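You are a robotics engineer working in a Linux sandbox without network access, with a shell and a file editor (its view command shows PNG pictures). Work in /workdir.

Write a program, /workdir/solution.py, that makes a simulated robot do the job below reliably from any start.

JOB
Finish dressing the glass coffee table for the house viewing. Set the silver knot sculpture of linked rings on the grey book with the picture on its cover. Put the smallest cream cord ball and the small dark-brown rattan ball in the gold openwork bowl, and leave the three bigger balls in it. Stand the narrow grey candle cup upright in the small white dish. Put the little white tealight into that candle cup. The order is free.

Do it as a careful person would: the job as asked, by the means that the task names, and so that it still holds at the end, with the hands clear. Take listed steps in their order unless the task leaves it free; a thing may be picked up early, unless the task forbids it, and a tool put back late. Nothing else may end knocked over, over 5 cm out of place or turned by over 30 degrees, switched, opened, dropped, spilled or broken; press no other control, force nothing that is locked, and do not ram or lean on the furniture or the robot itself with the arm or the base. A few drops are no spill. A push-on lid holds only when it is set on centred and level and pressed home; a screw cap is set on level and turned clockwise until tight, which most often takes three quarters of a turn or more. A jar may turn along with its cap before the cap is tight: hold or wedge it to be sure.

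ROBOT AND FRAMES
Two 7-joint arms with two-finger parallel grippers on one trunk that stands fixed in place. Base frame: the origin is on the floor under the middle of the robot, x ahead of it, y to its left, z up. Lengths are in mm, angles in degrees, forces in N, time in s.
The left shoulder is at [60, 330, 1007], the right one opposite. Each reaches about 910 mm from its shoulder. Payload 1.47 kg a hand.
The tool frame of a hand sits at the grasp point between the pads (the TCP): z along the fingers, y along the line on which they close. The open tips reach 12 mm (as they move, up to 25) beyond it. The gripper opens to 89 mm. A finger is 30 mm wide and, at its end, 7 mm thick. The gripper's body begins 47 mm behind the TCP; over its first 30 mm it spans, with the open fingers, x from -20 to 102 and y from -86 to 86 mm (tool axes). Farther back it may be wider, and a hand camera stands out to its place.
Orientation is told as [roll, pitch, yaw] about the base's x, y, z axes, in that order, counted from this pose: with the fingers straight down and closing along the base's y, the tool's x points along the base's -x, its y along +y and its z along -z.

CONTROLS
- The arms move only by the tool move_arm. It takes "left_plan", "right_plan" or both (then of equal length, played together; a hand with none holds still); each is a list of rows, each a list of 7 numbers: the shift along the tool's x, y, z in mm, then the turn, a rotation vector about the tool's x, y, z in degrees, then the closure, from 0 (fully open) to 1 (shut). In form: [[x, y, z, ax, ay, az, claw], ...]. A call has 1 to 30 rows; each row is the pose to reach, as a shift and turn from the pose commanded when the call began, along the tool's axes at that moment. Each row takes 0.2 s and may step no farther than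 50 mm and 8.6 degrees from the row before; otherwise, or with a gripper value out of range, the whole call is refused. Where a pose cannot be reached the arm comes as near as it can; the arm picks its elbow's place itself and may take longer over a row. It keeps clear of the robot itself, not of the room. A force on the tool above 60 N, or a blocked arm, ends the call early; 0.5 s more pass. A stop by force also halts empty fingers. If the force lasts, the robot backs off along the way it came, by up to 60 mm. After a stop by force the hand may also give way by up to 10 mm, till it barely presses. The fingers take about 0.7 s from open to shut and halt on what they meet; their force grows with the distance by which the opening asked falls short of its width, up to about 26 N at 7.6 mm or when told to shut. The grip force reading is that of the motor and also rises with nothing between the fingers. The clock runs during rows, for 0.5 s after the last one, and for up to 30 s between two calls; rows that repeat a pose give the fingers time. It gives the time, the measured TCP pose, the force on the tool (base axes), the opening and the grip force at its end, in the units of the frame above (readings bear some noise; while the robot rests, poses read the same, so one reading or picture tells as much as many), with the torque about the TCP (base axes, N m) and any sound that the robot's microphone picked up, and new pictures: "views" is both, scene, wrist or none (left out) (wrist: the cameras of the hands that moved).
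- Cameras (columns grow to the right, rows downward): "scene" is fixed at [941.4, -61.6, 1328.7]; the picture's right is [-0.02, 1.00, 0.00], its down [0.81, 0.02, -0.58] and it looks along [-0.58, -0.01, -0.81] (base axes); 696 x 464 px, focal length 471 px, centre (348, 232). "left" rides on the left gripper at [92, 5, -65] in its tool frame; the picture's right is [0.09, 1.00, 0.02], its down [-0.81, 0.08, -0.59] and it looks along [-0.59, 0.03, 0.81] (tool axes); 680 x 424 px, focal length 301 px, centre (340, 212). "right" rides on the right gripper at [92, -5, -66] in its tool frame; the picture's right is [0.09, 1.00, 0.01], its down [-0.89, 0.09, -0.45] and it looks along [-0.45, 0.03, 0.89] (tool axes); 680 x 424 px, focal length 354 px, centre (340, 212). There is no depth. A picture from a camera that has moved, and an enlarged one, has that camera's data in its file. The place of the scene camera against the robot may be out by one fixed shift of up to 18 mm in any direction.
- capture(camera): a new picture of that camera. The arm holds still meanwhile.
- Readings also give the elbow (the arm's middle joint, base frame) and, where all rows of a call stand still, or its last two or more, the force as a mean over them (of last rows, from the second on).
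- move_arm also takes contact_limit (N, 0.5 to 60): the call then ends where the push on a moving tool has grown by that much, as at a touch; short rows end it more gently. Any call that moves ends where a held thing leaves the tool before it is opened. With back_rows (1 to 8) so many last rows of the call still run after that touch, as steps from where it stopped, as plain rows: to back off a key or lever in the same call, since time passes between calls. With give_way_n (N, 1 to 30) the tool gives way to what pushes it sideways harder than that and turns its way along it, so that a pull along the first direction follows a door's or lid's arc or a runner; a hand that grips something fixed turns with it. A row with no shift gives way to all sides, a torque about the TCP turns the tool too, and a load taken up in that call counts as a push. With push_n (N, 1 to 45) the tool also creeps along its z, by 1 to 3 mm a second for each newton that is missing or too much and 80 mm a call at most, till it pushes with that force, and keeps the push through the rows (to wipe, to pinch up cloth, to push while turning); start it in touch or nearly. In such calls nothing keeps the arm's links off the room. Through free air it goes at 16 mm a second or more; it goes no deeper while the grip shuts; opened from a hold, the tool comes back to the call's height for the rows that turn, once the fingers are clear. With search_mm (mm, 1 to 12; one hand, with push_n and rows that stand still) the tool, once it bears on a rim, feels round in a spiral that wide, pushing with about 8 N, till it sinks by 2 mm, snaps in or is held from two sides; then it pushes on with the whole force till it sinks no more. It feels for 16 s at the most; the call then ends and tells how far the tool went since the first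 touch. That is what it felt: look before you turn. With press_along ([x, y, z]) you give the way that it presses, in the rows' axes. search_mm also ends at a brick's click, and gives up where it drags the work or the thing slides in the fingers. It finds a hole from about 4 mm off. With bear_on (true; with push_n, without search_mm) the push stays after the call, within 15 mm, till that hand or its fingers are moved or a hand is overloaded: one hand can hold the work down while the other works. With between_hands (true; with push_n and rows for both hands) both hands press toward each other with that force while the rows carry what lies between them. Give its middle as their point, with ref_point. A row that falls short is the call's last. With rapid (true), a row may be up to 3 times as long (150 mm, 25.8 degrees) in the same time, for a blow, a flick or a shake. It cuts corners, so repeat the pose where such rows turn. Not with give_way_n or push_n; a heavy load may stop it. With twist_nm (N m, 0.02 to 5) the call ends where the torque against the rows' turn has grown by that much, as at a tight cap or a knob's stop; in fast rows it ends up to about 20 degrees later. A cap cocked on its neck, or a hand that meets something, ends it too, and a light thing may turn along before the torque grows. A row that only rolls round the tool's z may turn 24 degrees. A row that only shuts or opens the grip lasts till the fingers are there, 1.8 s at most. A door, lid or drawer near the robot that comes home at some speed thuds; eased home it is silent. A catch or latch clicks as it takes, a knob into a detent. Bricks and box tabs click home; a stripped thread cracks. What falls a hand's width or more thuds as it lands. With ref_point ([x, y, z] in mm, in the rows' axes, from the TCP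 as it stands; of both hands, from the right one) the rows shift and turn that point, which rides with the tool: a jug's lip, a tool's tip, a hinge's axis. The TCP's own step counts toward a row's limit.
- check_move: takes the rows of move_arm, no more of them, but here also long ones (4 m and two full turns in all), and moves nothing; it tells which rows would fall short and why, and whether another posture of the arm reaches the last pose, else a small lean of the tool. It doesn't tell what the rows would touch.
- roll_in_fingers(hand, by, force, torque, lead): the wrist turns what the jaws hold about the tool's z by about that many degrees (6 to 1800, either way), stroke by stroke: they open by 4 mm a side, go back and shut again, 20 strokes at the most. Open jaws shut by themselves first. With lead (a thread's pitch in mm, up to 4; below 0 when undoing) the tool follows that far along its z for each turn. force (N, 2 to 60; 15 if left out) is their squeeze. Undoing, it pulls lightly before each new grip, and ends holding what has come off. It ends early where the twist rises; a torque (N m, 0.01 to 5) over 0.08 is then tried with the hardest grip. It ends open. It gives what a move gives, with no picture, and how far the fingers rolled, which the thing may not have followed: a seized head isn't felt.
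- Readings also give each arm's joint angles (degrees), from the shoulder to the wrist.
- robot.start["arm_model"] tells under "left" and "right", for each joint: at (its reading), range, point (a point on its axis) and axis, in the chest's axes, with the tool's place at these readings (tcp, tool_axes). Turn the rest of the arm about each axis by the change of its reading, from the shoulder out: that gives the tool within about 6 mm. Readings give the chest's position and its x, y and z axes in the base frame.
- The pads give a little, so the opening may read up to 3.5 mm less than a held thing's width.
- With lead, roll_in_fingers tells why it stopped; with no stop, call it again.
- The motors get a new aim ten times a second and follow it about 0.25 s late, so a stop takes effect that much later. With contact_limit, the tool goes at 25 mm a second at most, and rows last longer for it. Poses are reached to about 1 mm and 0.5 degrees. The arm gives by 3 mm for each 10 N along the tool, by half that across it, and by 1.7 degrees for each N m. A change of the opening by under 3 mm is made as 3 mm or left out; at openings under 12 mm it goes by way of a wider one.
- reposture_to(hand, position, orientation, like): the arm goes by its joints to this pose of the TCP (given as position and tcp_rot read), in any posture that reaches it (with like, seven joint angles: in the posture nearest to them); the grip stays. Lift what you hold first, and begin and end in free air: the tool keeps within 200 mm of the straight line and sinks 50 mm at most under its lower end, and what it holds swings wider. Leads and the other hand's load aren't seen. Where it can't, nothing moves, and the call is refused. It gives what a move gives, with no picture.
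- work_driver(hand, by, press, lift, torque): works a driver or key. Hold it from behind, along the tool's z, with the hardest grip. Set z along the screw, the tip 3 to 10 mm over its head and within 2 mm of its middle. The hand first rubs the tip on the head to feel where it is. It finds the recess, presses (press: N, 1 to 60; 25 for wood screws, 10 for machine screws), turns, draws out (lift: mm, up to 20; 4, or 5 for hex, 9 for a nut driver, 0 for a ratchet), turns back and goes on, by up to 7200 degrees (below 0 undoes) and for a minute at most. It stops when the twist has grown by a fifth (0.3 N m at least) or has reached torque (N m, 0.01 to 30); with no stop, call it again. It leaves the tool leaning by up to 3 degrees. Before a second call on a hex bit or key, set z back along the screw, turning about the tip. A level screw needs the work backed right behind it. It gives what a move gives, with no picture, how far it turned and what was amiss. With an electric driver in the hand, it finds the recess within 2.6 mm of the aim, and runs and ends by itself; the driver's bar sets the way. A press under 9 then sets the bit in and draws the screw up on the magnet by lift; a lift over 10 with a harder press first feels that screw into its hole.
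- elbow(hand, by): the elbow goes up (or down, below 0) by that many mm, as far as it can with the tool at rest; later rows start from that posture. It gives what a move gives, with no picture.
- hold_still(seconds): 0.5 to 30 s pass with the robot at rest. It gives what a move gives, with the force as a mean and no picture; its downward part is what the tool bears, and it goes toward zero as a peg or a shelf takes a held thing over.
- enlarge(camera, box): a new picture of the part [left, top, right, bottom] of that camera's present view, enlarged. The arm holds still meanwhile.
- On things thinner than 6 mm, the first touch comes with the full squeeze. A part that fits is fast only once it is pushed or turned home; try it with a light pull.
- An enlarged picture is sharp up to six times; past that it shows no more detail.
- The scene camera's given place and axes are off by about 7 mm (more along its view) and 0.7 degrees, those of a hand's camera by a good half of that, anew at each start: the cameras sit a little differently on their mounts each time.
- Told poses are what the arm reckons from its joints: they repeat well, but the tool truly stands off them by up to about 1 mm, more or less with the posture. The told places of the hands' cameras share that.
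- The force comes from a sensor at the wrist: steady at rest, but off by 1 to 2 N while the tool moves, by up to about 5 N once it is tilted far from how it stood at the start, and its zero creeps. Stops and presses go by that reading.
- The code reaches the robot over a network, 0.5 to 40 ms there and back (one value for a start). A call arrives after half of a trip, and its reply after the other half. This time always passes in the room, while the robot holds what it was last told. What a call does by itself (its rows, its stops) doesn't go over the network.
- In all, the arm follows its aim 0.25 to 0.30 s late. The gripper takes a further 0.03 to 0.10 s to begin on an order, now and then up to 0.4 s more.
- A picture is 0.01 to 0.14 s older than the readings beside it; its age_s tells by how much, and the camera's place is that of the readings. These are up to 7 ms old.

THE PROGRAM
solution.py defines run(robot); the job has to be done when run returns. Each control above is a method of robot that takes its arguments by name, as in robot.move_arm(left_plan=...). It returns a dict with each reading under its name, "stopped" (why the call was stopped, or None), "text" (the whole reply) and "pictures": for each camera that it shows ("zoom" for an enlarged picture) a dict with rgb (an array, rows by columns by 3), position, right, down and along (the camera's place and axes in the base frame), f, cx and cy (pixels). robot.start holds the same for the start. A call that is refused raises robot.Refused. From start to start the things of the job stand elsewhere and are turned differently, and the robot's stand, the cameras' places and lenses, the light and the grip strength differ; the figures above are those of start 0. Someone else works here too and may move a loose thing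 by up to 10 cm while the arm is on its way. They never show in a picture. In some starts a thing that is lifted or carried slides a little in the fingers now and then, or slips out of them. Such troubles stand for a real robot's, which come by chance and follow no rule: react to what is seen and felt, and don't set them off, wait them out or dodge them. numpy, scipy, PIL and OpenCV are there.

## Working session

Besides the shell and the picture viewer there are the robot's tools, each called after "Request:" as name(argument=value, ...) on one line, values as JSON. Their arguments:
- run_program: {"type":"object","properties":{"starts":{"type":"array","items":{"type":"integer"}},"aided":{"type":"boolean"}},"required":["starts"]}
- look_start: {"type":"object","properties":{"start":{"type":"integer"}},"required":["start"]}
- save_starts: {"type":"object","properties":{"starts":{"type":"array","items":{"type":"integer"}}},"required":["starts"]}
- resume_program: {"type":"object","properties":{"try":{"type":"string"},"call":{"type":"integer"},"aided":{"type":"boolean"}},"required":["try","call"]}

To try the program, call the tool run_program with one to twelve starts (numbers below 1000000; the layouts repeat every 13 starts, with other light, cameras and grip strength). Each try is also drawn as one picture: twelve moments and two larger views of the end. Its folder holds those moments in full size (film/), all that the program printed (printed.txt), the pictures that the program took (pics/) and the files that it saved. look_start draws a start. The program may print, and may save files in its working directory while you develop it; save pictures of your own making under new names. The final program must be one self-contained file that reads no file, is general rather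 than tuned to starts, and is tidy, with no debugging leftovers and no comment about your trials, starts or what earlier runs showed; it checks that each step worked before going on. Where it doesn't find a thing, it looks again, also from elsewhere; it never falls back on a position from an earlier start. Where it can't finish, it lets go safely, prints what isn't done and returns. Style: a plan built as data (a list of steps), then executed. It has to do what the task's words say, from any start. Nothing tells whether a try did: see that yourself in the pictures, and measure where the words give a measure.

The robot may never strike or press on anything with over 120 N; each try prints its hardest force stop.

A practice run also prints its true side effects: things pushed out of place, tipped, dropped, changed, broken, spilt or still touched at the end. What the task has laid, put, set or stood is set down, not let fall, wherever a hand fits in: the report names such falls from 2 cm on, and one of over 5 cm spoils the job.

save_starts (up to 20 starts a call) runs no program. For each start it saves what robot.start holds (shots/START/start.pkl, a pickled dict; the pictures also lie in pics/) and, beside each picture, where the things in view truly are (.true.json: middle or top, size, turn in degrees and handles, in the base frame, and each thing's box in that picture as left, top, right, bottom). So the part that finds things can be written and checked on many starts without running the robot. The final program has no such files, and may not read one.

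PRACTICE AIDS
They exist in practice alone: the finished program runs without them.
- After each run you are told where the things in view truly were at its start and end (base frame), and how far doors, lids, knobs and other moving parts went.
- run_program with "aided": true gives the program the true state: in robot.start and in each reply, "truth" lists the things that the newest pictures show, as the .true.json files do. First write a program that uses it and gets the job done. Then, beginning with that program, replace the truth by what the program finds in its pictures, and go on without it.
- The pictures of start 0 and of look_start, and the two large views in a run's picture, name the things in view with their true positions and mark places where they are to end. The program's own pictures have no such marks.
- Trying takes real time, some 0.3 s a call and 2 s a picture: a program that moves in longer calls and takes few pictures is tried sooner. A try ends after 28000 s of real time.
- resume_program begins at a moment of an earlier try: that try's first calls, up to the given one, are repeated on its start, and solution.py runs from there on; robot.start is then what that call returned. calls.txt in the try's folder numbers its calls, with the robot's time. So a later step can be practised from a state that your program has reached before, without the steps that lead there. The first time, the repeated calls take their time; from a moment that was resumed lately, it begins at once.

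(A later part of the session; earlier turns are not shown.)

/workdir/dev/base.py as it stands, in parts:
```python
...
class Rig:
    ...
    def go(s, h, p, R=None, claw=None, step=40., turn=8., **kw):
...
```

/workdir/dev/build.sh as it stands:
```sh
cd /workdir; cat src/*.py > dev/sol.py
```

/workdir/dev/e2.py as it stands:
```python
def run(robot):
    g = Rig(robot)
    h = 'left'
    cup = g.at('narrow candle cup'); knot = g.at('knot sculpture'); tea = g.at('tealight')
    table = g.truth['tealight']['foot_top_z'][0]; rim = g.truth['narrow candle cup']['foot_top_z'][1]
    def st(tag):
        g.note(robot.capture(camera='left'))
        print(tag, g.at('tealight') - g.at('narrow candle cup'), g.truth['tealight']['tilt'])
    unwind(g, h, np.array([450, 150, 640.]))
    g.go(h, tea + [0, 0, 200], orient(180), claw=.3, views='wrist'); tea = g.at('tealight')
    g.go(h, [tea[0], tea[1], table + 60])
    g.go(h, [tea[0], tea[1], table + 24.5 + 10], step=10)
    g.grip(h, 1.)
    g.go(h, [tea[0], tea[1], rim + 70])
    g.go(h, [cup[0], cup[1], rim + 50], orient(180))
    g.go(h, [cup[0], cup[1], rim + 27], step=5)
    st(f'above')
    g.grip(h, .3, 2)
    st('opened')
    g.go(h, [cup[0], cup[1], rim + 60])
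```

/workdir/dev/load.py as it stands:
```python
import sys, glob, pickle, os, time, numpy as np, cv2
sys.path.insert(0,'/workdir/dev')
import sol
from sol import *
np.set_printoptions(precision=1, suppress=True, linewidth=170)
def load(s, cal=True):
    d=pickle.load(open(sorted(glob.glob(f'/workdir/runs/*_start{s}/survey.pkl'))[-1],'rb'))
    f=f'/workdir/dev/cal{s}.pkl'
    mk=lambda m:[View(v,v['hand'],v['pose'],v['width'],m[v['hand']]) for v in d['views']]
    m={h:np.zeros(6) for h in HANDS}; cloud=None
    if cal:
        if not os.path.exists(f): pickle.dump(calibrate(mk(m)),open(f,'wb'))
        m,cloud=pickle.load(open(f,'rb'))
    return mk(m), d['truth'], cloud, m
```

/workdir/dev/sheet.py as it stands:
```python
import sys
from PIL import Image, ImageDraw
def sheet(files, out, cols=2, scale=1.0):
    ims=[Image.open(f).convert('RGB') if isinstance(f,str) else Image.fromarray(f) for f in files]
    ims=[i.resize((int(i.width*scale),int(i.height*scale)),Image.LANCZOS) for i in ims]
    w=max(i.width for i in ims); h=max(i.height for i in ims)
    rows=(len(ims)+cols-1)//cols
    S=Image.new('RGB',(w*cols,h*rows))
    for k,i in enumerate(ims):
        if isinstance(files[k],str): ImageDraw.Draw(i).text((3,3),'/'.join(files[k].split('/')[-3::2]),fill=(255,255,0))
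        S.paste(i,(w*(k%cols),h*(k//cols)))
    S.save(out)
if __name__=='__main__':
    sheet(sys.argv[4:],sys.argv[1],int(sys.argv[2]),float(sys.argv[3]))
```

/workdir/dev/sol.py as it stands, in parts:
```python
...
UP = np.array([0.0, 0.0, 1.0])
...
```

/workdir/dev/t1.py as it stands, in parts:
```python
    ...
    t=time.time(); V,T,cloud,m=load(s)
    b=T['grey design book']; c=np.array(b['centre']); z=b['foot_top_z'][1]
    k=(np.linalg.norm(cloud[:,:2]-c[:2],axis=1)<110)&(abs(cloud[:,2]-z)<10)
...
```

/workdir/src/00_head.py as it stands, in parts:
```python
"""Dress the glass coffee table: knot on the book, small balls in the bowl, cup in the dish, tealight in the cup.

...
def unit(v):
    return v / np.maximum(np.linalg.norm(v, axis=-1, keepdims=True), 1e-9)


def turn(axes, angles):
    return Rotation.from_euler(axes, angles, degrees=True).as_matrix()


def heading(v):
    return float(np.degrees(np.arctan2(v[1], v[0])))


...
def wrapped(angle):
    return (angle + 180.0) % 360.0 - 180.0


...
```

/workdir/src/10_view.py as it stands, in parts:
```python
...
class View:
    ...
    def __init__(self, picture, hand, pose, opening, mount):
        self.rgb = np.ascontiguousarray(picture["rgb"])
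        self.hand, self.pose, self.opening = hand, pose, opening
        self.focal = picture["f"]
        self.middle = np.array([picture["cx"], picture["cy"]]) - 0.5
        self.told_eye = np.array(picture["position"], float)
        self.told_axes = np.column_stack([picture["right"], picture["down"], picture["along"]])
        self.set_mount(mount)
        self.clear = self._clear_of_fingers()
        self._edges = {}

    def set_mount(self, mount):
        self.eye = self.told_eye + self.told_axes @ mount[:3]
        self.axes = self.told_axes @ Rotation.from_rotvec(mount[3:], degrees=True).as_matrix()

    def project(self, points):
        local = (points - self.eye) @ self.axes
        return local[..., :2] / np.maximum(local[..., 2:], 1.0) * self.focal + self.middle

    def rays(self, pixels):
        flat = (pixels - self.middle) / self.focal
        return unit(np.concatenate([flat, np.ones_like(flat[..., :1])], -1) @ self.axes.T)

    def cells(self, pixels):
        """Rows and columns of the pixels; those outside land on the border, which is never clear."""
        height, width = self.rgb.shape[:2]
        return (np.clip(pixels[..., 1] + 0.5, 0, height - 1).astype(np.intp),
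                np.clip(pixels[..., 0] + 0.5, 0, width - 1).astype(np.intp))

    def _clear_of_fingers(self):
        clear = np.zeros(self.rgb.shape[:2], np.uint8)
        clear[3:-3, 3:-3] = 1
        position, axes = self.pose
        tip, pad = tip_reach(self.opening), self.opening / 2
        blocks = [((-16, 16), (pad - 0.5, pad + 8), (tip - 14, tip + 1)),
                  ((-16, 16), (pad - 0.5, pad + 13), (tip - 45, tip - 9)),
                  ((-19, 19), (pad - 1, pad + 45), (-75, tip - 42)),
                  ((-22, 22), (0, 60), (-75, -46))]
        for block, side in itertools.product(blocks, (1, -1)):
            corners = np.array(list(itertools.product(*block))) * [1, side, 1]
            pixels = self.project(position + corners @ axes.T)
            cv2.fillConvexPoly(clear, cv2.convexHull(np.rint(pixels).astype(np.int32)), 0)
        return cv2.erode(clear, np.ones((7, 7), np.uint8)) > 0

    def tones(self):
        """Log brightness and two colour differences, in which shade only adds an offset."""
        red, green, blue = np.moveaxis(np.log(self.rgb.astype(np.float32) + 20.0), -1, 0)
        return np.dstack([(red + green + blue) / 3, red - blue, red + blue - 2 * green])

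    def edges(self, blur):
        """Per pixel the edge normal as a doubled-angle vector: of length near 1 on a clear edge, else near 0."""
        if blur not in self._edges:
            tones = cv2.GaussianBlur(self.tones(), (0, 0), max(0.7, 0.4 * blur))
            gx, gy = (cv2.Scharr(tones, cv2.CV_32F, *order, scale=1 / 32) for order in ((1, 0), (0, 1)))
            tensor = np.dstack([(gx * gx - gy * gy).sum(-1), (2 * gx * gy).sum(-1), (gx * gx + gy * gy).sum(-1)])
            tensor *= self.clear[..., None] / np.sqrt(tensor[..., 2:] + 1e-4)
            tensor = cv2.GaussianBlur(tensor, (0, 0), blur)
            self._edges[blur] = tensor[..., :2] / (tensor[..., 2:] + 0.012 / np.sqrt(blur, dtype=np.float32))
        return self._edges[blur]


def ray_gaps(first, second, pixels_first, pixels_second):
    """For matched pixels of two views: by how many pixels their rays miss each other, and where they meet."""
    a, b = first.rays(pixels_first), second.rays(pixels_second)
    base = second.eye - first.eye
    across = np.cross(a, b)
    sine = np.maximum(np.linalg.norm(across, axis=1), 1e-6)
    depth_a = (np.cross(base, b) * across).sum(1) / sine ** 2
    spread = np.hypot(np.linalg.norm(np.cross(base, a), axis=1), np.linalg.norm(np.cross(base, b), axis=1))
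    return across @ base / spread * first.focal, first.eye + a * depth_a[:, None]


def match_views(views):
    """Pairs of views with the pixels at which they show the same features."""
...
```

```bash
cd /workdir/dev; cat > t2.py <<'EOF'
from load import *
for s in (39,43,42,45,48,51):
    d=pickle.load(open(sorted(glob.glob(f'/workdir/runs/*_start{s}/survey.pkl'))[-1],'rb'))
    V,T,_,m=load(s); pairs=match_views(V)
    e0=[(v.eye.copy(),v.axes.copy()) for v in V]
    def mis(x):
        x=x.reshape(-1,6)
        for v,(e,a),y in zip(V,e0,x): v.eye=e+y[:3]; v.axes=Rotation.from_rotvec(y[3:]*.1,degrees=True).as_matrix()@a
        return np.concatenate([ray_gaps(*p)[0] for p in pairs]+[x.ravel()*.1]*9)
    x=least_squares(mis,np.zeros(84),loss='cauchy',f_scale=.6,max_nfev=12).x
    print(s,np.median(abs(mis(x)[:-84*9])).round(2),'age',[int(v['age_s']*1000) for v in d['views']]); x=x.reshape(-1,6); print('   t',np.linalg.norm(x[:,:3],axis=1),'\n   r',np.linalg.norm(x[:,3:],axis=1))
EOF
python3 t2.py
```

```text
39 0.15 age [15, 24, 19, 21, 18, 32, 35, 27, 37, 37, 15, 29, 33, 46]
   t [0.7 0.4 1.4 1.2 0.9 0.7 0.7 0.3 1.1 0.1 1.  0.7 0.6 0.6] 
   r [0.3 0.5 0.8 1.5 1.1 1.  0.6 0.3 0.6 0.2 1.3 0.8 0.4 0.7]
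43 0.13 age [18, 29, 22, 21, 30, 38, 46, 45, 38, 48, 24, 32, 31, 39]
   t [0.4 0.5 1.3 0.2 1.2 0.2 0.8 0.5 0.5 0.6 0.7 0.7 0.8 0.4] 
   r [0.5 0.7 1.1 0.2 0.5 0.3 1.  0.2 0.3 0.9 0.5 0.7 0.9 0.6]
42 0.14 age [42, 39, 19, 25, 22, 45, 25, 44, 41, 31, 44, 24, 47, 50]
   t [0.7 0.6 1.3 0.7 1.4 1.  1.7 0.5 0.9 0.8 0.4 0.8 0.6 1.1] 
   r [1.8 0.6 2.3 0.7 0.8 1.1 1.2 0.4 1.  0.7 0.6 0.8 0.6 1. ]
45 0.13 age [92, 104, 92, 112, 110, 118, 92, 118, 96, 106, 99, 97, 104, 112]
   t [1.2 1.7 0.5 0.7 1.  0.5 1.6 1.2 0.2 3.1 0.8 1.3 1.6 2.1] 
   r [1.2 0.5 1.  1.7 0.3 0.8 2.6 1.5 1.  2.7 1.8 1.6 1.6 2.8]
48 0.13 age [120, 108, 128, 130, 130, 113, 120, 131, 119, 106, 125, 109, 126, 109]
   t [1.  1.9 2.7 0.7 1.3 1.4 2.9 3.3 2.4 2.1 1.  3.3 0.8 1.9] 
   r [1.9 0.9 2.6 2.  3.2 1.5 2.  1.7 0.8 3.1 2.4 2.8 4.  2.6]
51 0.18 age [95, 89, 98, 85, 114, 89, 86, 102, 113, 105, 113, 88, 85, 93]
   t [1.9 0.4 0.7 0.8 1.2 0.7 0.8 0.6 1.  1.9 1.3 0.7 1.8 1. ] 
   r [3.2 0.4 0.5 1.2 1.5 1.4 1.1 0.8 0.6 1.5 1.4 1.4 2.1 1.4]
```

```bash
cd /workdir; sed -i 's/((-19, 19), (pad - 1, pad + 45), (-75, tip - 42)),/((-12, 12), (pad - 3, pad + 42), (-75, tip - 38)),/; s/((-22, 22), (0, 60), (-75, -46))\]/((-20, 20), (0, 50), (-75, -48))]/' src/10_view.py; sh dev/build.sh; cd dev; cat > k1.py <<'EOF'
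from load import *
from sheet import sheet
cands=[]
for s in range(39,52):
    V,T,_,m=load(s); k=T['knot sculpture']; c=np.array(k['centre']); c[2]=T['tealight']['foot_top_z'][0]; R=turn('z',k['yaw']); sc=k['size'][0]/240
    for v in V:
        P=c+sc*np.array([[x,y,40] for x in(-110,0,110) for y in (-50,50)])@R.T
        if v.clear[v.cells(v.project(P))].all(): cands.append((v,c,R,sc,unit(R.T@(v.eye-c-[0,0,45]))))
ims=[]
for want in ([0,0,1],[0.01,0,1],[0,-1,.3],[0,1,.3],[1,0,.3],[-1,0,.3]):
    i=np.argmax([c[4]@unit(np.array(want,float)) for c in cands]); v,c,R,sc,d=cands.pop(i)
    a=unit(np.array([1.,0,0])-d*d[0]) if abs(want[0])<.5 else unit(np.cross(UP,d)); b=np.cross(d,a)
    if b[2]<0 and want[2]<1: a,b=-a,-b
    u,w=np.meshgrid(np.arange(-140,140,.5),np.arange(75,-75,-.5))
    px=v.project(c+sc*(np.array([0,0,45])+u[...,None]*a+w[...,None]*b)@R.T).astype(np.float32)
    im=cv2.remap(v.rgb,px[...,0],px[...,1],cv2.INTER_CUBIC)
    for t in range(-120,121,40): cv2.putText(im,str(t),(int((t+140)*2)-8,295),0,.4,(255,255,0)); cv2.line(im,(int((t+140)*2),0),(int((t+140)*2),280),(0,255,255),1)
    for t in (-40,0,40): cv2.line(im,(0,int((75-t)*2)),(560,int((75-t)*2)),(0,255,255),1)
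    print(np.round(d,2).tolist(),np.round(a,2).tolist(),np.round(b,2).tolist()); ims.append(im)
sheet(ims,'a.png',2,1)
EOF
python3 k1.py
```

```text
[-0.07, -0.04, 1.0] [1.0, -0.0, 0.07] [0.0, 1.0, 0.04]
[0.01, -0.15, 0.99] [1.0, 0.0, -0.01] [0.0, 0.99, 0.15]
[0.01, -0.79, 0.62] [1.0, 0.01, -0.01] [0.0, 0.62, 0.79]
[0.16, 0.86, 0.48] [-0.99, 0.14, 0.08] [-0.0, -0.48, 0.88]
[0.48, -0.01, 0.88] [0.03, 1.0, -0.0] [-0.88, 0.02, 0.48]
[-0.58, -0.34, 0.74] [0.51, -0.86, 0.0] [0.63, 0.38, 0.68]
```

View /workdir/dev/a.png

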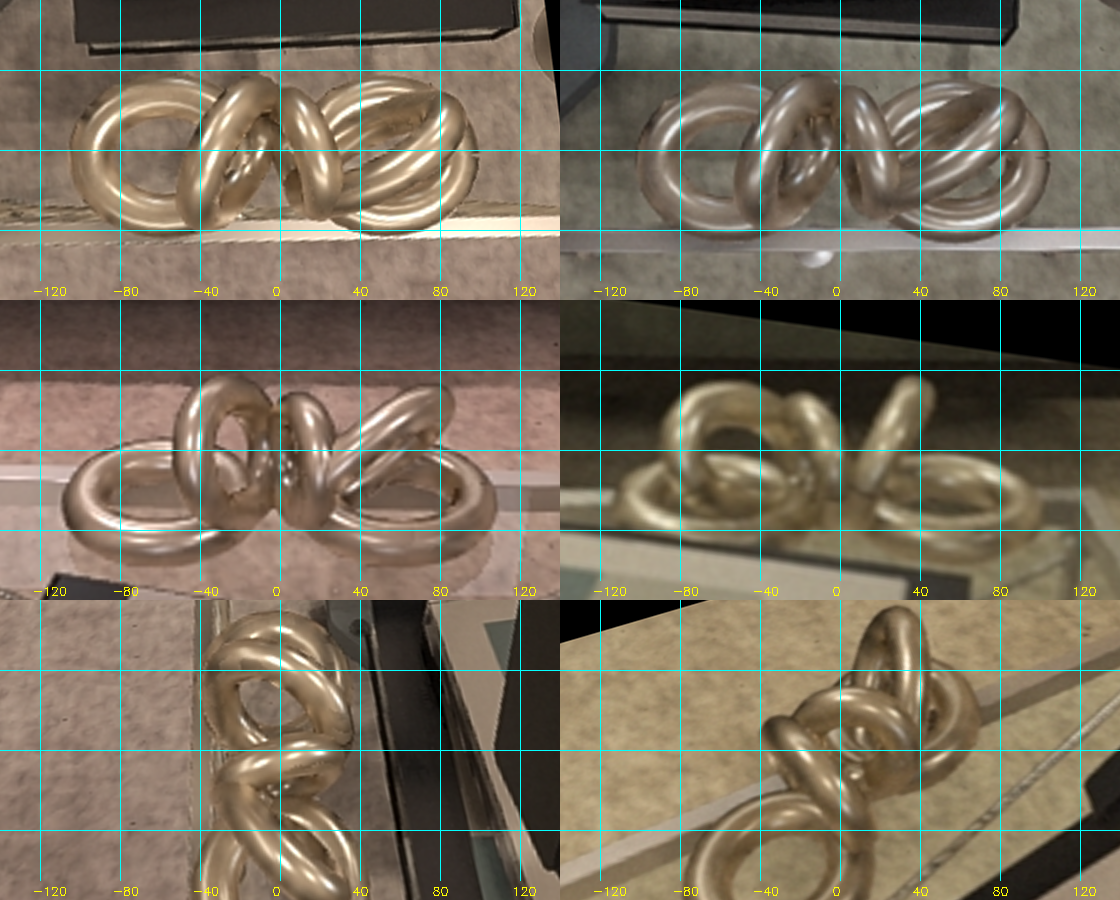

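```bash
cd /workdir; python3 - <<'EOF'
s=open('src/10_view.py').read()
s=s.replace('''    def cells(self, pixels):''','''    def outline(self, points, tangents, radii):
        """Pixels and edge normals of the outline of tubes (of sharp edges, where the radius is 0)."""
        local = np.moveaxis((points - self.eye) @ self.axes, -1, 0).astype(np.float32, order="C")
        tx, ty, tz = np.moveaxis(tangents @ self.axes, -1, 0).astype(np.float32, order="C")
        distance = np.sqrt((local * local).sum(0))
        sx, sy, sz = sight = local / distance
        side = np.stack([ty * sz - tz * sy, tz * sx - tx * sz, tx * sy - ty * sx])
        sine = np.clip(radii.astype(np.float32) / distance, -0.9, 0.9)
        normal = side * np.sqrt((1 - sine * sine) / ((side * side).sum(0) + 1e-9)) - sight * sine
        local += normal * (sine * distance)
        pixels = local[:2] * (self.focal / np.maximum(local[2], 1e-3))
        normal = normal[:2] / np.sqrt(normal[0] ** 2 + normal[1] ** 2 + 1e-9)
        return np.moveaxis(pixels, 0, -1) + self.middle.astype(np.float32), np.moveaxis(normal, 0, -1)

    def cells(self, pixels):''')
s=s.replace('''        self.clear = self._clear_of_fingers()
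        self._edges = {}
''','''        self.clear = self._clear_of_fingers()
        # Log brightness and two colour differences: in these, shade only adds an offset.
        red, green, blue = np.moveaxis(np.log(self.rgb.astype(np.float32) + 20.0), -1, 0)
        self.tones = np.dstack([(red + green + blue) / 3, red - blue, (red + blue) / 2 - green])
        self._edges = {}
''')
i=s.index('    def tones(self)'); j=s.index('    def edges(self')
s=s[:i]+s[j:]
s=s.replace('self.tones()','self.tones')
s=s.replace('''

def ray_gaps''','''
    def nearest_edges(self, pixels, normals, reach):
        """Shift along each normal to the most likely edge within reach (pixels), and how far that edge is trusted."""
        steps = np.arange(-np.ceil(reach) - 2, np.ceil(reach) + 2.1, 0.5)
        line = pixels[:, None] + normals[:, None] * steps[:, None]
        along = normals[:, None, ::-1] * [1, -1]
        profile = np.mean([cv2.remap(self.tones, (line + k * along).astype(np.float32), None, cv2.INTER_LINEAR,
                                     borderMode=cv2.BORDER_REPLICATE) for k in (-2, -1, 0, 1, 2)], 0)
        slope = 2 * np.linalg.norm(ndimage.gaussian_filter1d(profile, 1.2, axis=1, order=1), axis=2)
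        before, here, after = slope[:, :-2], slope[:, 1:-1], slope[:, 2:]
        merit = (here >= before) * (here > after) * here / (here + 0.04) * np.exp(-(steps[1:-1] / reach) ** 2)
        pick = np.arange(len(pixels)), merit.argmax(1)
        bend = np.minimum(before[pick] - 2 * here[pick] + after[pick], -1e-9)
        shift = steps[1:-1][pick[1]] + np.clip(0.25 * (before[pick] - after[pick]) / bend, -0.25, 0.25)
        return shift, merit[pick] * self.clear[self.cells(pixels)]


def ray_gaps''')
open('src/10_view.py','w').write(s)
EOF
cat > src/20_shape.py <<'EOF'


# ---------------------------------------------------------------- shapes

@dataclass(frozen=True)
class Shape:
    """Samples of the lines that outline a thing; one with a facing shows only from that side."""
    points: np.ndarray
    tangents: np.ndarray
    radii: np.ndarray
    facing: np.ndarray

    def __add__(self, other):
        return Shape(*(np.concatenate(pair) for pair in zip(vars(self).values(), vars(other).values())))

    def thinned(self, count):
        picks = np.unique(np.linspace(0, len(self.points), count, endpoint=False).astype(int))
        return Shape(*(values[picks] for values in vars(self).values()))


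def oval(centre, first, second, count, tube=0.0, outward=False):
    angles = np.linspace(0, 2 * np.pi, count, endpoint=False)[:, None]
    spokes = np.cos(angles) * first + np.sin(angles) * second
    return Shape(spokes + centre, unit(np.cos(angles) * second - np.sin(angles) * first),
                 np.full(count, tube), unit(spokes) * outward)


def circle(radius, height, count, **more):
    return oval(UP * height, [radius, 0, 0], [0, radius, 0], count, **more)


def sphere(radius):
    return circle(1e-3, 0.0, 40, tube=radius)


def line(start, end, count, tube=0.0):
    points = np.linspace(start, end, 2 * count + 1)[1::2]
    return Shape(points, np.tile(unit(np.subtract(end, start)), (count, 1)), np.full(count, tube), 0 * points)


def flanks(radius, height, count):
    return line(0 * UP, height * UP, count, radius) + line(0 * UP, height * UP, count, -radius)


def rectangle(left, right, near, far, count):
    corners = [[left, near, 0.0], [right, near, 0.0], [right, far, 0.0], [left, far, 0.0]]
    return joined(line(corners[k - 1], corners[k], count) for k in range(4))


def joined(shapes):
    first, *rest = shapes
    return sum(rest, first)


@dataclass(frozen=True)
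class Thing:
    """A shape at a pose and size, with how well the pictures bear it out."""
    shape: Shape
    place: np.ndarray
    axes: np.ndarray = field(default_factory=lambda: np.eye(3))
    scale: float = 1.0
    score: float = 0.0

    def point(self, local):
        return self.place + self.scale * np.asarray(local, float) @ self.axes.T

    def outline(self, view):
        shape = self.shape
        return view.outline(self.point(shape.points), shape.tangents @ self.axes.T, shape.radii * self.scale)

    def faces(self, view):
        return ((view.eye - self.point(self.shape.points)) * (self.shape.facing @ self.axes.T)).sum(1) >= 0

    def varied(self, change):
        """Shifted by change[:3], turned by the rotation vector change[3:6] and grown by change[6] percent."""
        return replace(self, place=self.place + change[:3], scale=self.scale * (1 + change[6] / 100),
                       axes=Rotation.from_rotvec(change[3:6], degrees=True).as_matrix() @ self.axes)

    @property
    def yaw(self):
        return heading(self.axes[:, 0])

    @property
    def tilt(self):
        return float(np.degrees(np.arccos(np.clip(self.axes[2, 2], -1, 1))))


def support(views, thing, places, blur):
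    """How well the edges in the views follow the thing's outline, were it at each of the places (1 at best)."""
    shape = thing.shape
    offsets, tangents = thing.scale * shape.points @ thing.axes.T, shape.tangents @ thing.axes.T
    facing = shape.facing @ thing.axes.T
    extent = np.linalg.norm(offsets, axis=1).max() + np.abs(shape.radii).max()
    total, count = np.zeros(len(places)), np.zeros(len(places))
    for view in views:
        depth = np.maximum((places - view.eye) @ view.axes[:, 2], 1.0)[:, None]
        in_frame = (np.abs(view.project(places) - view.middle) < view.middle + extent * view.focal / depth).all(1)
        rows = np.flatnonzero(in_frame)
        for part in np.array_split(rows, len(rows) * len(offsets) // 30000 + 1):
            pixels, normals = view.outline(places[part, None] + offsets, tangents, shape.radii * thing.scale)
            cells = view.cells(pixels)
            seen = view.clear[cells] & ((view.eye - places[part]) @ facing.T >= (offsets * facing).sum(1))
            edge, nx, ny = view.edges(blur)[cells], normals[..., 0], normals[..., 1]
            total[part] += ((edge[..., 0] * (nx * nx - ny * ny) + edge[..., 1] * (2 * nx * ny)) * seen).sum(1)
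            count[part] += seen.sum(1)
    return total / np.maximum(count, len(offsets) * (0.45 + 0.15 * len(views)))


def refine(views, thing, freedom, reaches=(6, 4, 3, 2, 2)):
    """Pull the thing's outline onto the nearest edges; freedom is how far each value of Thing.varied may go."""
    free = np.flatnonzero(freedom)
    stiffness = np.diag(1.0 / np.asarray(freedom, float)[free] ** 2)
    change = np.zeros(7)
    for reach in reaches:
        now = thing.varied(change)
        nudged = [thing.varied(change + 0.2 * np.eye(7)[k]) for k in free]
        curvature, pull = stiffness.copy(), -stiffness @ change[free]
        for view in views:
            pixels, normals = now.outline(view)
            if not view.clear[view.cells(pixels)].any():
                continue
            shift, trust = view.nearest_edges(pixels, normals, reach)
            slopes = np.column_stack([((other.outline(view)[0] - pixels) * normals).sum(1) / 0.2 for other in nudged])
            weighted = slopes * (0.5 * trust * now.faces(view))[:, None]
            curvature += weighted.T @ slopes
            pull += weighted.T @ shift
        change[free] += np.linalg.solve(curvature, pull)
    thing = thing.varied(change)
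    return replace(thing, score=float(support(views, thing, thing.place[None], 1)[0]))
EOF
sh dev/build.sh; cd dev; cat > k2.py <<'EOF'
from load import *
from sheet import sheet
D=[]
for s in (39,40,41,43,44,46,49,50,42,47):
    V,T,_,m=load(s); k=T['knot sculpture']; c=np.array(k['centre']); c[2]=T['tealight']['foot_top_z'][0]; R=turn('z',k['yaw']); sc=k['size'][0]/240
    V=[v for v in V if v.clear[v.cells(v.project(c+sc*np.array([[x,0,40] for x in(-70,0,70)])@R.T))].sum()>=2 and np.linalg.norm(v.eye-c)<520]
    D.append((V,c,R,sc))
x=np.array([[-66,-1,11,42,0,0,0,34,0,10.5],[-22,0,46,14,28,0,-10,3,36,10.5],[10,0,42,-10,27,0,8,0,32,10.5],[52,0,45,28,22,15,0,-15,28,10.5],[66,-1,11,42,0,0,0,34,0,10.5]],float).ravel()
def shp(x,n=36): return joined(oval(r[:3],r[3:6],r[6:9],n,sg*r[9]) for r in x.reshape(5,10) for sg in (1,-1))
def vis(v,t,x):
    px,_=t.outline(v); rays=v.rays(px); P=t.point(t.shape.points); dist=np.linalg.norm(P-v.eye,axis=1)
    al=rays@(P-v.eye).T; d2=dist[None]**2-al**2
    return ~((d2<(9*t.scale)**2)&(al<dist[:,None]+3)).any(1)
for reach in (8,8,6,6,5,5,4,4,4,3,3,3,3,2,2,2,2):
    S=shp(x); Sn=[shp(x+.2*np.eye(50)[k]) for k in range(50)]; A=np.eye(50)*.3; b=np.zeros(50)
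    for V,c,R,sc in D:
        t=Thing(S,c,R,sc)
        for v in V:
            px,n=t.outline(v); sh,tr=v.nearest_edges(px,n,reach); tr=tr*vis(v,t,x)
            J=np.column_stack([((Thing(q,c,R,sc).outline(v)[0]-px)*n).sum(1)/.2 for q in Sn]); A+=(J*tr[:,None]).T@J; b+=(J*tr[:,None]).T@sh
    dx=np.linalg.solve(A,b)*1.4; x=x+dx
print(abs(dx).max()); print(x.reshape(5,10)); np.save('knot.npy',x)
ims=[]
for V,c,R,sc in D:
    t=refine(V,Thing(shp(x),c,R,sc),[10,10,5,3,3,5,5]); print(t.place-c,round(wrapped(t.yaw-heading(R[:,0])),1),round(t.tilt,1),round(t.scale/sc,3),round(t.score,2))
for V,c,R,sc in D[:2]:
  for v in V[:4]:
    t=Thing(shp(x),c,R,sc); px,_=t.outline(v); m=v.project(c+[0,0,40]); M=np.array([[1.6,0,180-1.6*m[0]],[0,1.6,180-1.6*m[1]]]); im=cv2.warpAffine(v.rgb,M,(360,360),flags=cv2.INTER_CUBIC)
    for p in (px[vis(v,t,x)]*1.6+M[:,2]): cv2.circle(im,(int(p[0]+.5),int(p[1]+.5)),1,(0,255,255),-1)
    ims.append(im)
sheet(ims,'a.png',4,1)
EOF
time python3 k2.py
```

```text
0.7384526000022642
[[-62.9  -0.5  12.   38.8   7.6  -2.8  -9.1  33.5   1.3   8.9]
 [-23.2  -1.   42.6  14.8  28.3  -5.7  -8.2   5.6  30.   10.1]
 [ 11.3  -1.2  38.4  -4.7  22.1  11.9  10.2 -12.5  27.3   8.9]
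 [ 49.8   0.2  44.8  25.    5.4  27.2 -16.5 -21.7  10.4   8.9]
 [ 61.4  -0.6  10.9  31.8 -22.1  -0.   26.1  26.4   2.6  10.1]]
[-0.1  0.4  0. ] -0.3 0.6 0.999 0.39
[-0.2  0.2 -0.3] -0.0 0.2 1.002 0.4
[-0.1  0.1  0.1] -0.1 0.6 0.997 0.39
[ 0.1 -0.5 -0.9] -0.2 0.1 1.004 0.36
[-0.5 -0.1 -0.4] -0.1 0.6 0.998 0.39
[ 0.5 -0.1  0.2] 0.1 0.1 0.999 0.42
[-0.2  0.2  0. ] 0.1 0.2 1.0 0.41
[ 0.6 -0.4 -0. ] -0.0 0.9 0.996 0.37
[ 1.1 -0.6 -1.2] -0.1 0.7 1.003 0.39
[-0.  -0.6  0.1] -0.1 1.0 1.001 0.37
real	0m8.568s
user	0m8.206s
sys	0m0.504s
```

View /workdir/dev/a.png

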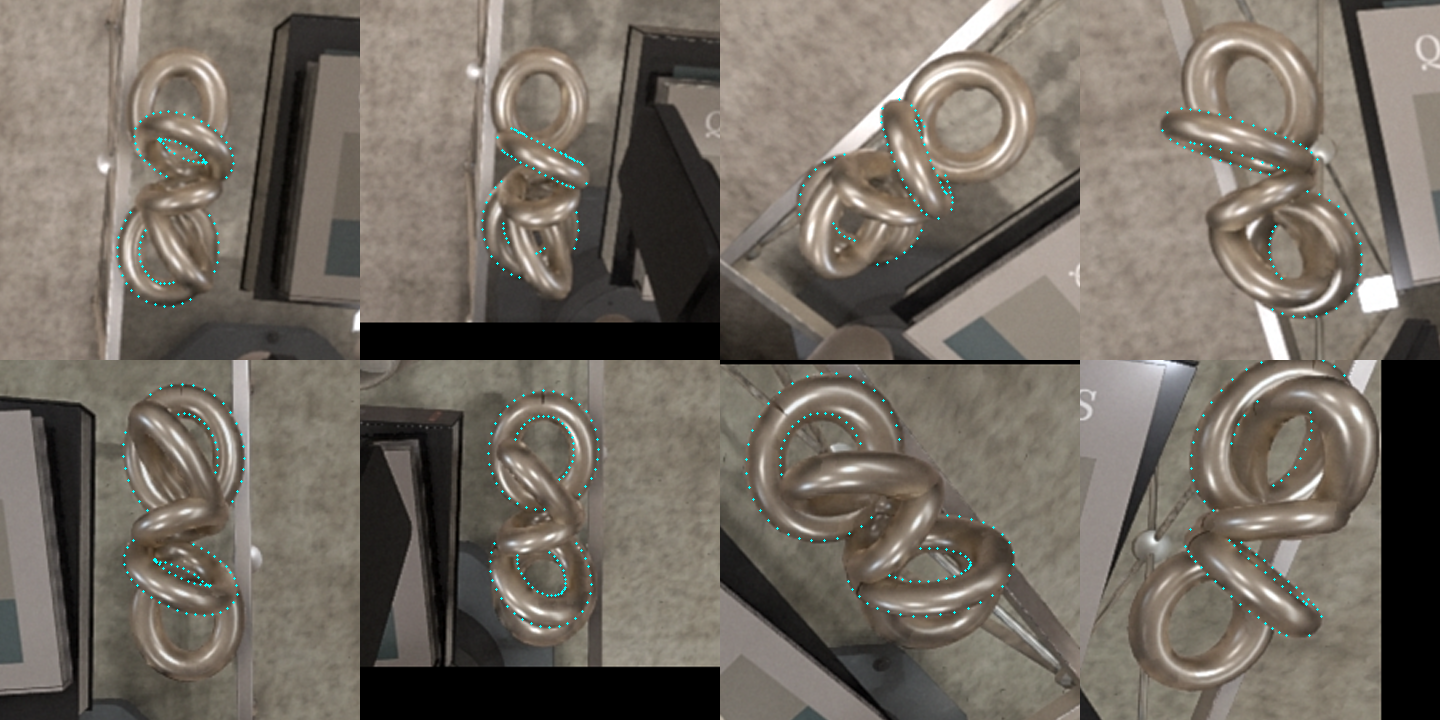

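```bash
cd /workdir/dev; sed -i 's/(9\*t.scale)/(8.5*t.scale)/; s/dx=np.linalg.solve(A,b)\*1.4; x=x+dx/A[range(9,50,10),range(9,50,10)]+=1e7; dx=np.linalg.solve(A+np.eye(50)*20,b)*1.4; x=x+dx/; s/10\.5/10.2/g; s/for reach in (8,8,6,6,5,5,4,4,4,3,3,3,3,2,2,2,2)/for reach in (8,8,8,6,6,6,5,5,5,5,4,4,4,4,4,4,3,3,3,3,3,3,3,3,2,2,2,2,2,2,2,2)/' k2.py; python3 k2.py | head -9; cat > k3.py <<'EOF'
from load import *
from sheet import sheet
x=np.load('knot.npy').reshape(5,10)
for r in x:
    U,S,_=np.linalg.svd(np.column_stack([r[3:6],r[6:9]]),full_matrices=False); print(np.round([r[:3],U[:,0]*S[0],U[:,1]*S[1]],1).tolist(),S)
ims=[]
for s in (39,41,46,49):
    V,T,_,m=load(s); k=T['grey design book']; c=np.array(k['centre']); c[2]=k['foot_top_z'][1]; R=turn('z',k['yaw']); sc=k['size'][0]/240
    u,w=np.meshgrid(np.arange(-180,180,1.),np.arange(150,-150,-1.)); acc=[]
    for v in V:
        px=v.project(c+sc*np.dstack([u,w,0*u])@R.T).astype(np.float32); im=cv2.remap(v.rgb,px,None,cv2.INTER_LINEAR).astype(float); im[~v.clear[v.cells(px)]]=np.nan; acc.append(im)
    im=np.nanmedian(acc,0); ims.append(im.astype(np.uint8))
    from scipy.signal import find_peaks
    def pk(p,ax): g=np.linalg.norm(np.gradient(p,axis=0),axis=1); return ax[find_peaks(g,height=5)[0]]
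    print(s,'x',pk(im[190:210].mean(0),u[0]),'y',pk(im[:,110:160].mean(1),w[:,0]))
    table=T['tealight']['foot_top_z'][0]
    def fit(name,shape,size,fr=[5,5,8,0,0,0,8],n=2):
        k=T[name]; c=np.array(k.get('centre',k.get('top'))); c[2]=table; sc=T['narrow candle cup']['size'][2]/84
        t=refine(V,Thing(shape,c,np.eye(3),sc),fr,(3,3,2,2,2,1.5,1.5)*n); return np.round([*(t.place-c)[:2],(t.point(shape.points[0])[2]-table)/sc,shape.points[0,0]*t.scale/sc,t.score*10],1).tolist()
    print('  cup out',fit('narrow candle cup',circle(30.5,84,40),0),'in',fit('narrow candle cup',circle(26.5,84,40),0),'foot',fit('narrow candle cup',circle(30,1,40,outward=True),0),'wax',fit('narrow candle cup',circle(26,50,40),0))
    print('  dish',fit('trinket dish',circle(50,21,40),0),fit('trinket dish',circle(30,6,40),0),'tea',fit('tealight',circle(17.3,15.4,40),0),'bowl',fit('openwork bowl',circle(165,134,60,tube=3.5)+circle(165,134,60,tube=-3.5),0,[5,5,8,2,2,0,8],4))
from PIL import Image
a=Image.open('a.png').resize((1080,540)); S=Image.new('RGB',(1440,840)); S.paste(a,(0,0)); S.paste(Image.fromarray(np.hstack(ims)),(0,540)); S.save('a.png')
EOF
python3 k3.py 2>&1 | grep -v Warn
```

```text
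0.06416711279747193
[[-61.8   0.1  11.4  40.1   2.3  -0.6  -1.   34.4   1.9  10.2]
 [-23.1  -0.9  42.7  13.5  28.8  -1.5 -10.    1.7  30.6  10.2]
 [ 11.2  -0.8  38.3  -8.   23.9   0.1   4.1  -0.2  24.4  10.2]
 [ 46.   -0.9  41.9  32.6  19.   15.    3.  -11.3  24.8  10.2]
 [ 61.6  -0.7  10.9  40.6  -0.5   2.    0.3  34.4   1.8  10.2]]
[-0.2  0.1  0.5] -0.4 0.0 0.999 0.39
[ 0.   0.3 -0.4] -0.0 0.0 1.002 0.4
[-0.3 -0.4 -0.1] -0.6 0.7 1.001 0.38
[[-61.8, 0.1, 11.4], [-39.9, -5.4, 0.5], [4.5, -34.1, -2.0]] [40.2 34.4]
[[-23.1, -0.9, 42.7], [16.5, 17.9, -23.8], [3.4, 22.6, 19.3]] [34.1 29.9]
[[11.2, -0.8, 38.3], [-8.9, 19.5, -14.2], [1.4, -13.9, -19.9]] [25.7 24.3]
[[46.0, -0.9, 41.9], [-32.3, -15.5, -20.8], [-5.4, -15.8, 20.2]] [41.4 26.2]
[[61.6, -0.7, 10.9], [-40.6, 0.6, -2.0], [-0.4, -34.4, -1.8]] [40.7 34.5]
39 x [-169. -167. -160. -158. -154. -151. -149. -146. -144. -139. -132. -127. -125. -123. -120. -117. -112.  -96.   95.  119.  123.  125.  131.  137.  140.  143.] y [ 137.  133.  120.  109.   96.   93.   75.   72.   61.   58.   38.  -27.  -71.  -88.  -93.  -96. -111. -138.]
  cup out [-0.9, -0.3, 84.0, 31.4, 7.2] in [-0.6, -0.4, 84.1, 27.0, 7.7] foot [-1.0, -0.4, 4.9, 29.0, 7.5] wax [1.3, -0.0, 50.6, 28.7, 1.8]
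  dish [0.1, 0.4, 22.6, 49.6, 8.8] [0.2, 1.0, 7.1, 28.9, 3.5] tea [-0.7, 0.3, 14.0, 17.0, 8.0] bowl [-0.3, -0.9, 131.8, 163.6, 5.0]
41 x [-177. -175. -173. -160. -156. -153. -149. -144. -142. -140. -120.  -97.   96.  119.  126.  128.  130.  134.] y [135. 111.  97.  93.  75.  73.  61.  58.  38. -27. -71. -88. -92. -95.]
  cup out [-0.6, -0.2, 83.5, 31.1, 7.6] in [-0.5, -0.2, 83.2, 27.2, 8.2] foot [-0.5, -0.2, 5.2, 29.1, 6.7] wax [-0.0, -0.4, 52.7, 25.8, 2.1]
  dish [-0.9, -0.2, 21.8, 49.3, 8.7] [-0.6, 0.8, 6.0, 29.0, 3.8] tea [-1.4, -0.3, 13.3, 16.8, 8.4] bowl [-1.0, 0.3, 132.7, 167.4, 6.8]
46 x [-157. -140. -138. -121.  -97.   95.  120.  124.  127.  130.  134.  137.  148.  153.  157.  160.  168.  173.] y [ 125.  122.  117.  111.   99.   94.   75.   73.   61.   59.   39.  -27.  -71.  -88.  -92. -107.]
  cup out [-1.1, 1.0, 84.1, 29.0, 7.5] in [0.7, -0.3, 84.1, 27.2, 7.3] foot [0.9, -0.0, 9.7, 30.6, 6.8] wax [-0.2, 0.5, 52.0, 26.5, 3.7]
  dish [0.1, 0.2, 22.0, 50.1, 8.5] [-0.0, 0.0, 7.1, 28.8, 3.5] tea [1.3, -0.5, 14.1, 16.9, 8.7] bowl [2.0, 0.5, 138.1, 164.7, 4.7]
49 x [-176. -166. -160. -158. -152. -148. -145. -125. -120.  -96.   95.  119.  125.  129.  133.  169.  173.] y [ 138.  129.  125.  110.  105.  102.   98.   93.   75.   61.   58.   38.  -27.  -71.  -88.  -93. -106. -118. -131.]
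  cup out [-0.4, 0.4, 83.1, 30.8, 7.4] in [-0.5, 0.4, 83.3, 27.0, 7.8] foot [-0.5, 0.7, 7.7, 29.6, 7.6] wax [0.1, 0.6, 49.7, 27.1, 3.1]
  dish [-0.1, 0.5, 22.2, 49.3, 8.2] [-2.2, -0.3, 4.7, 30.0, 3.3] tea [0.1, -0.3, 13.9, 16.6, 8.5] bowl [-0.1, 0.5, 136.4, 167.4, 6.4]
```

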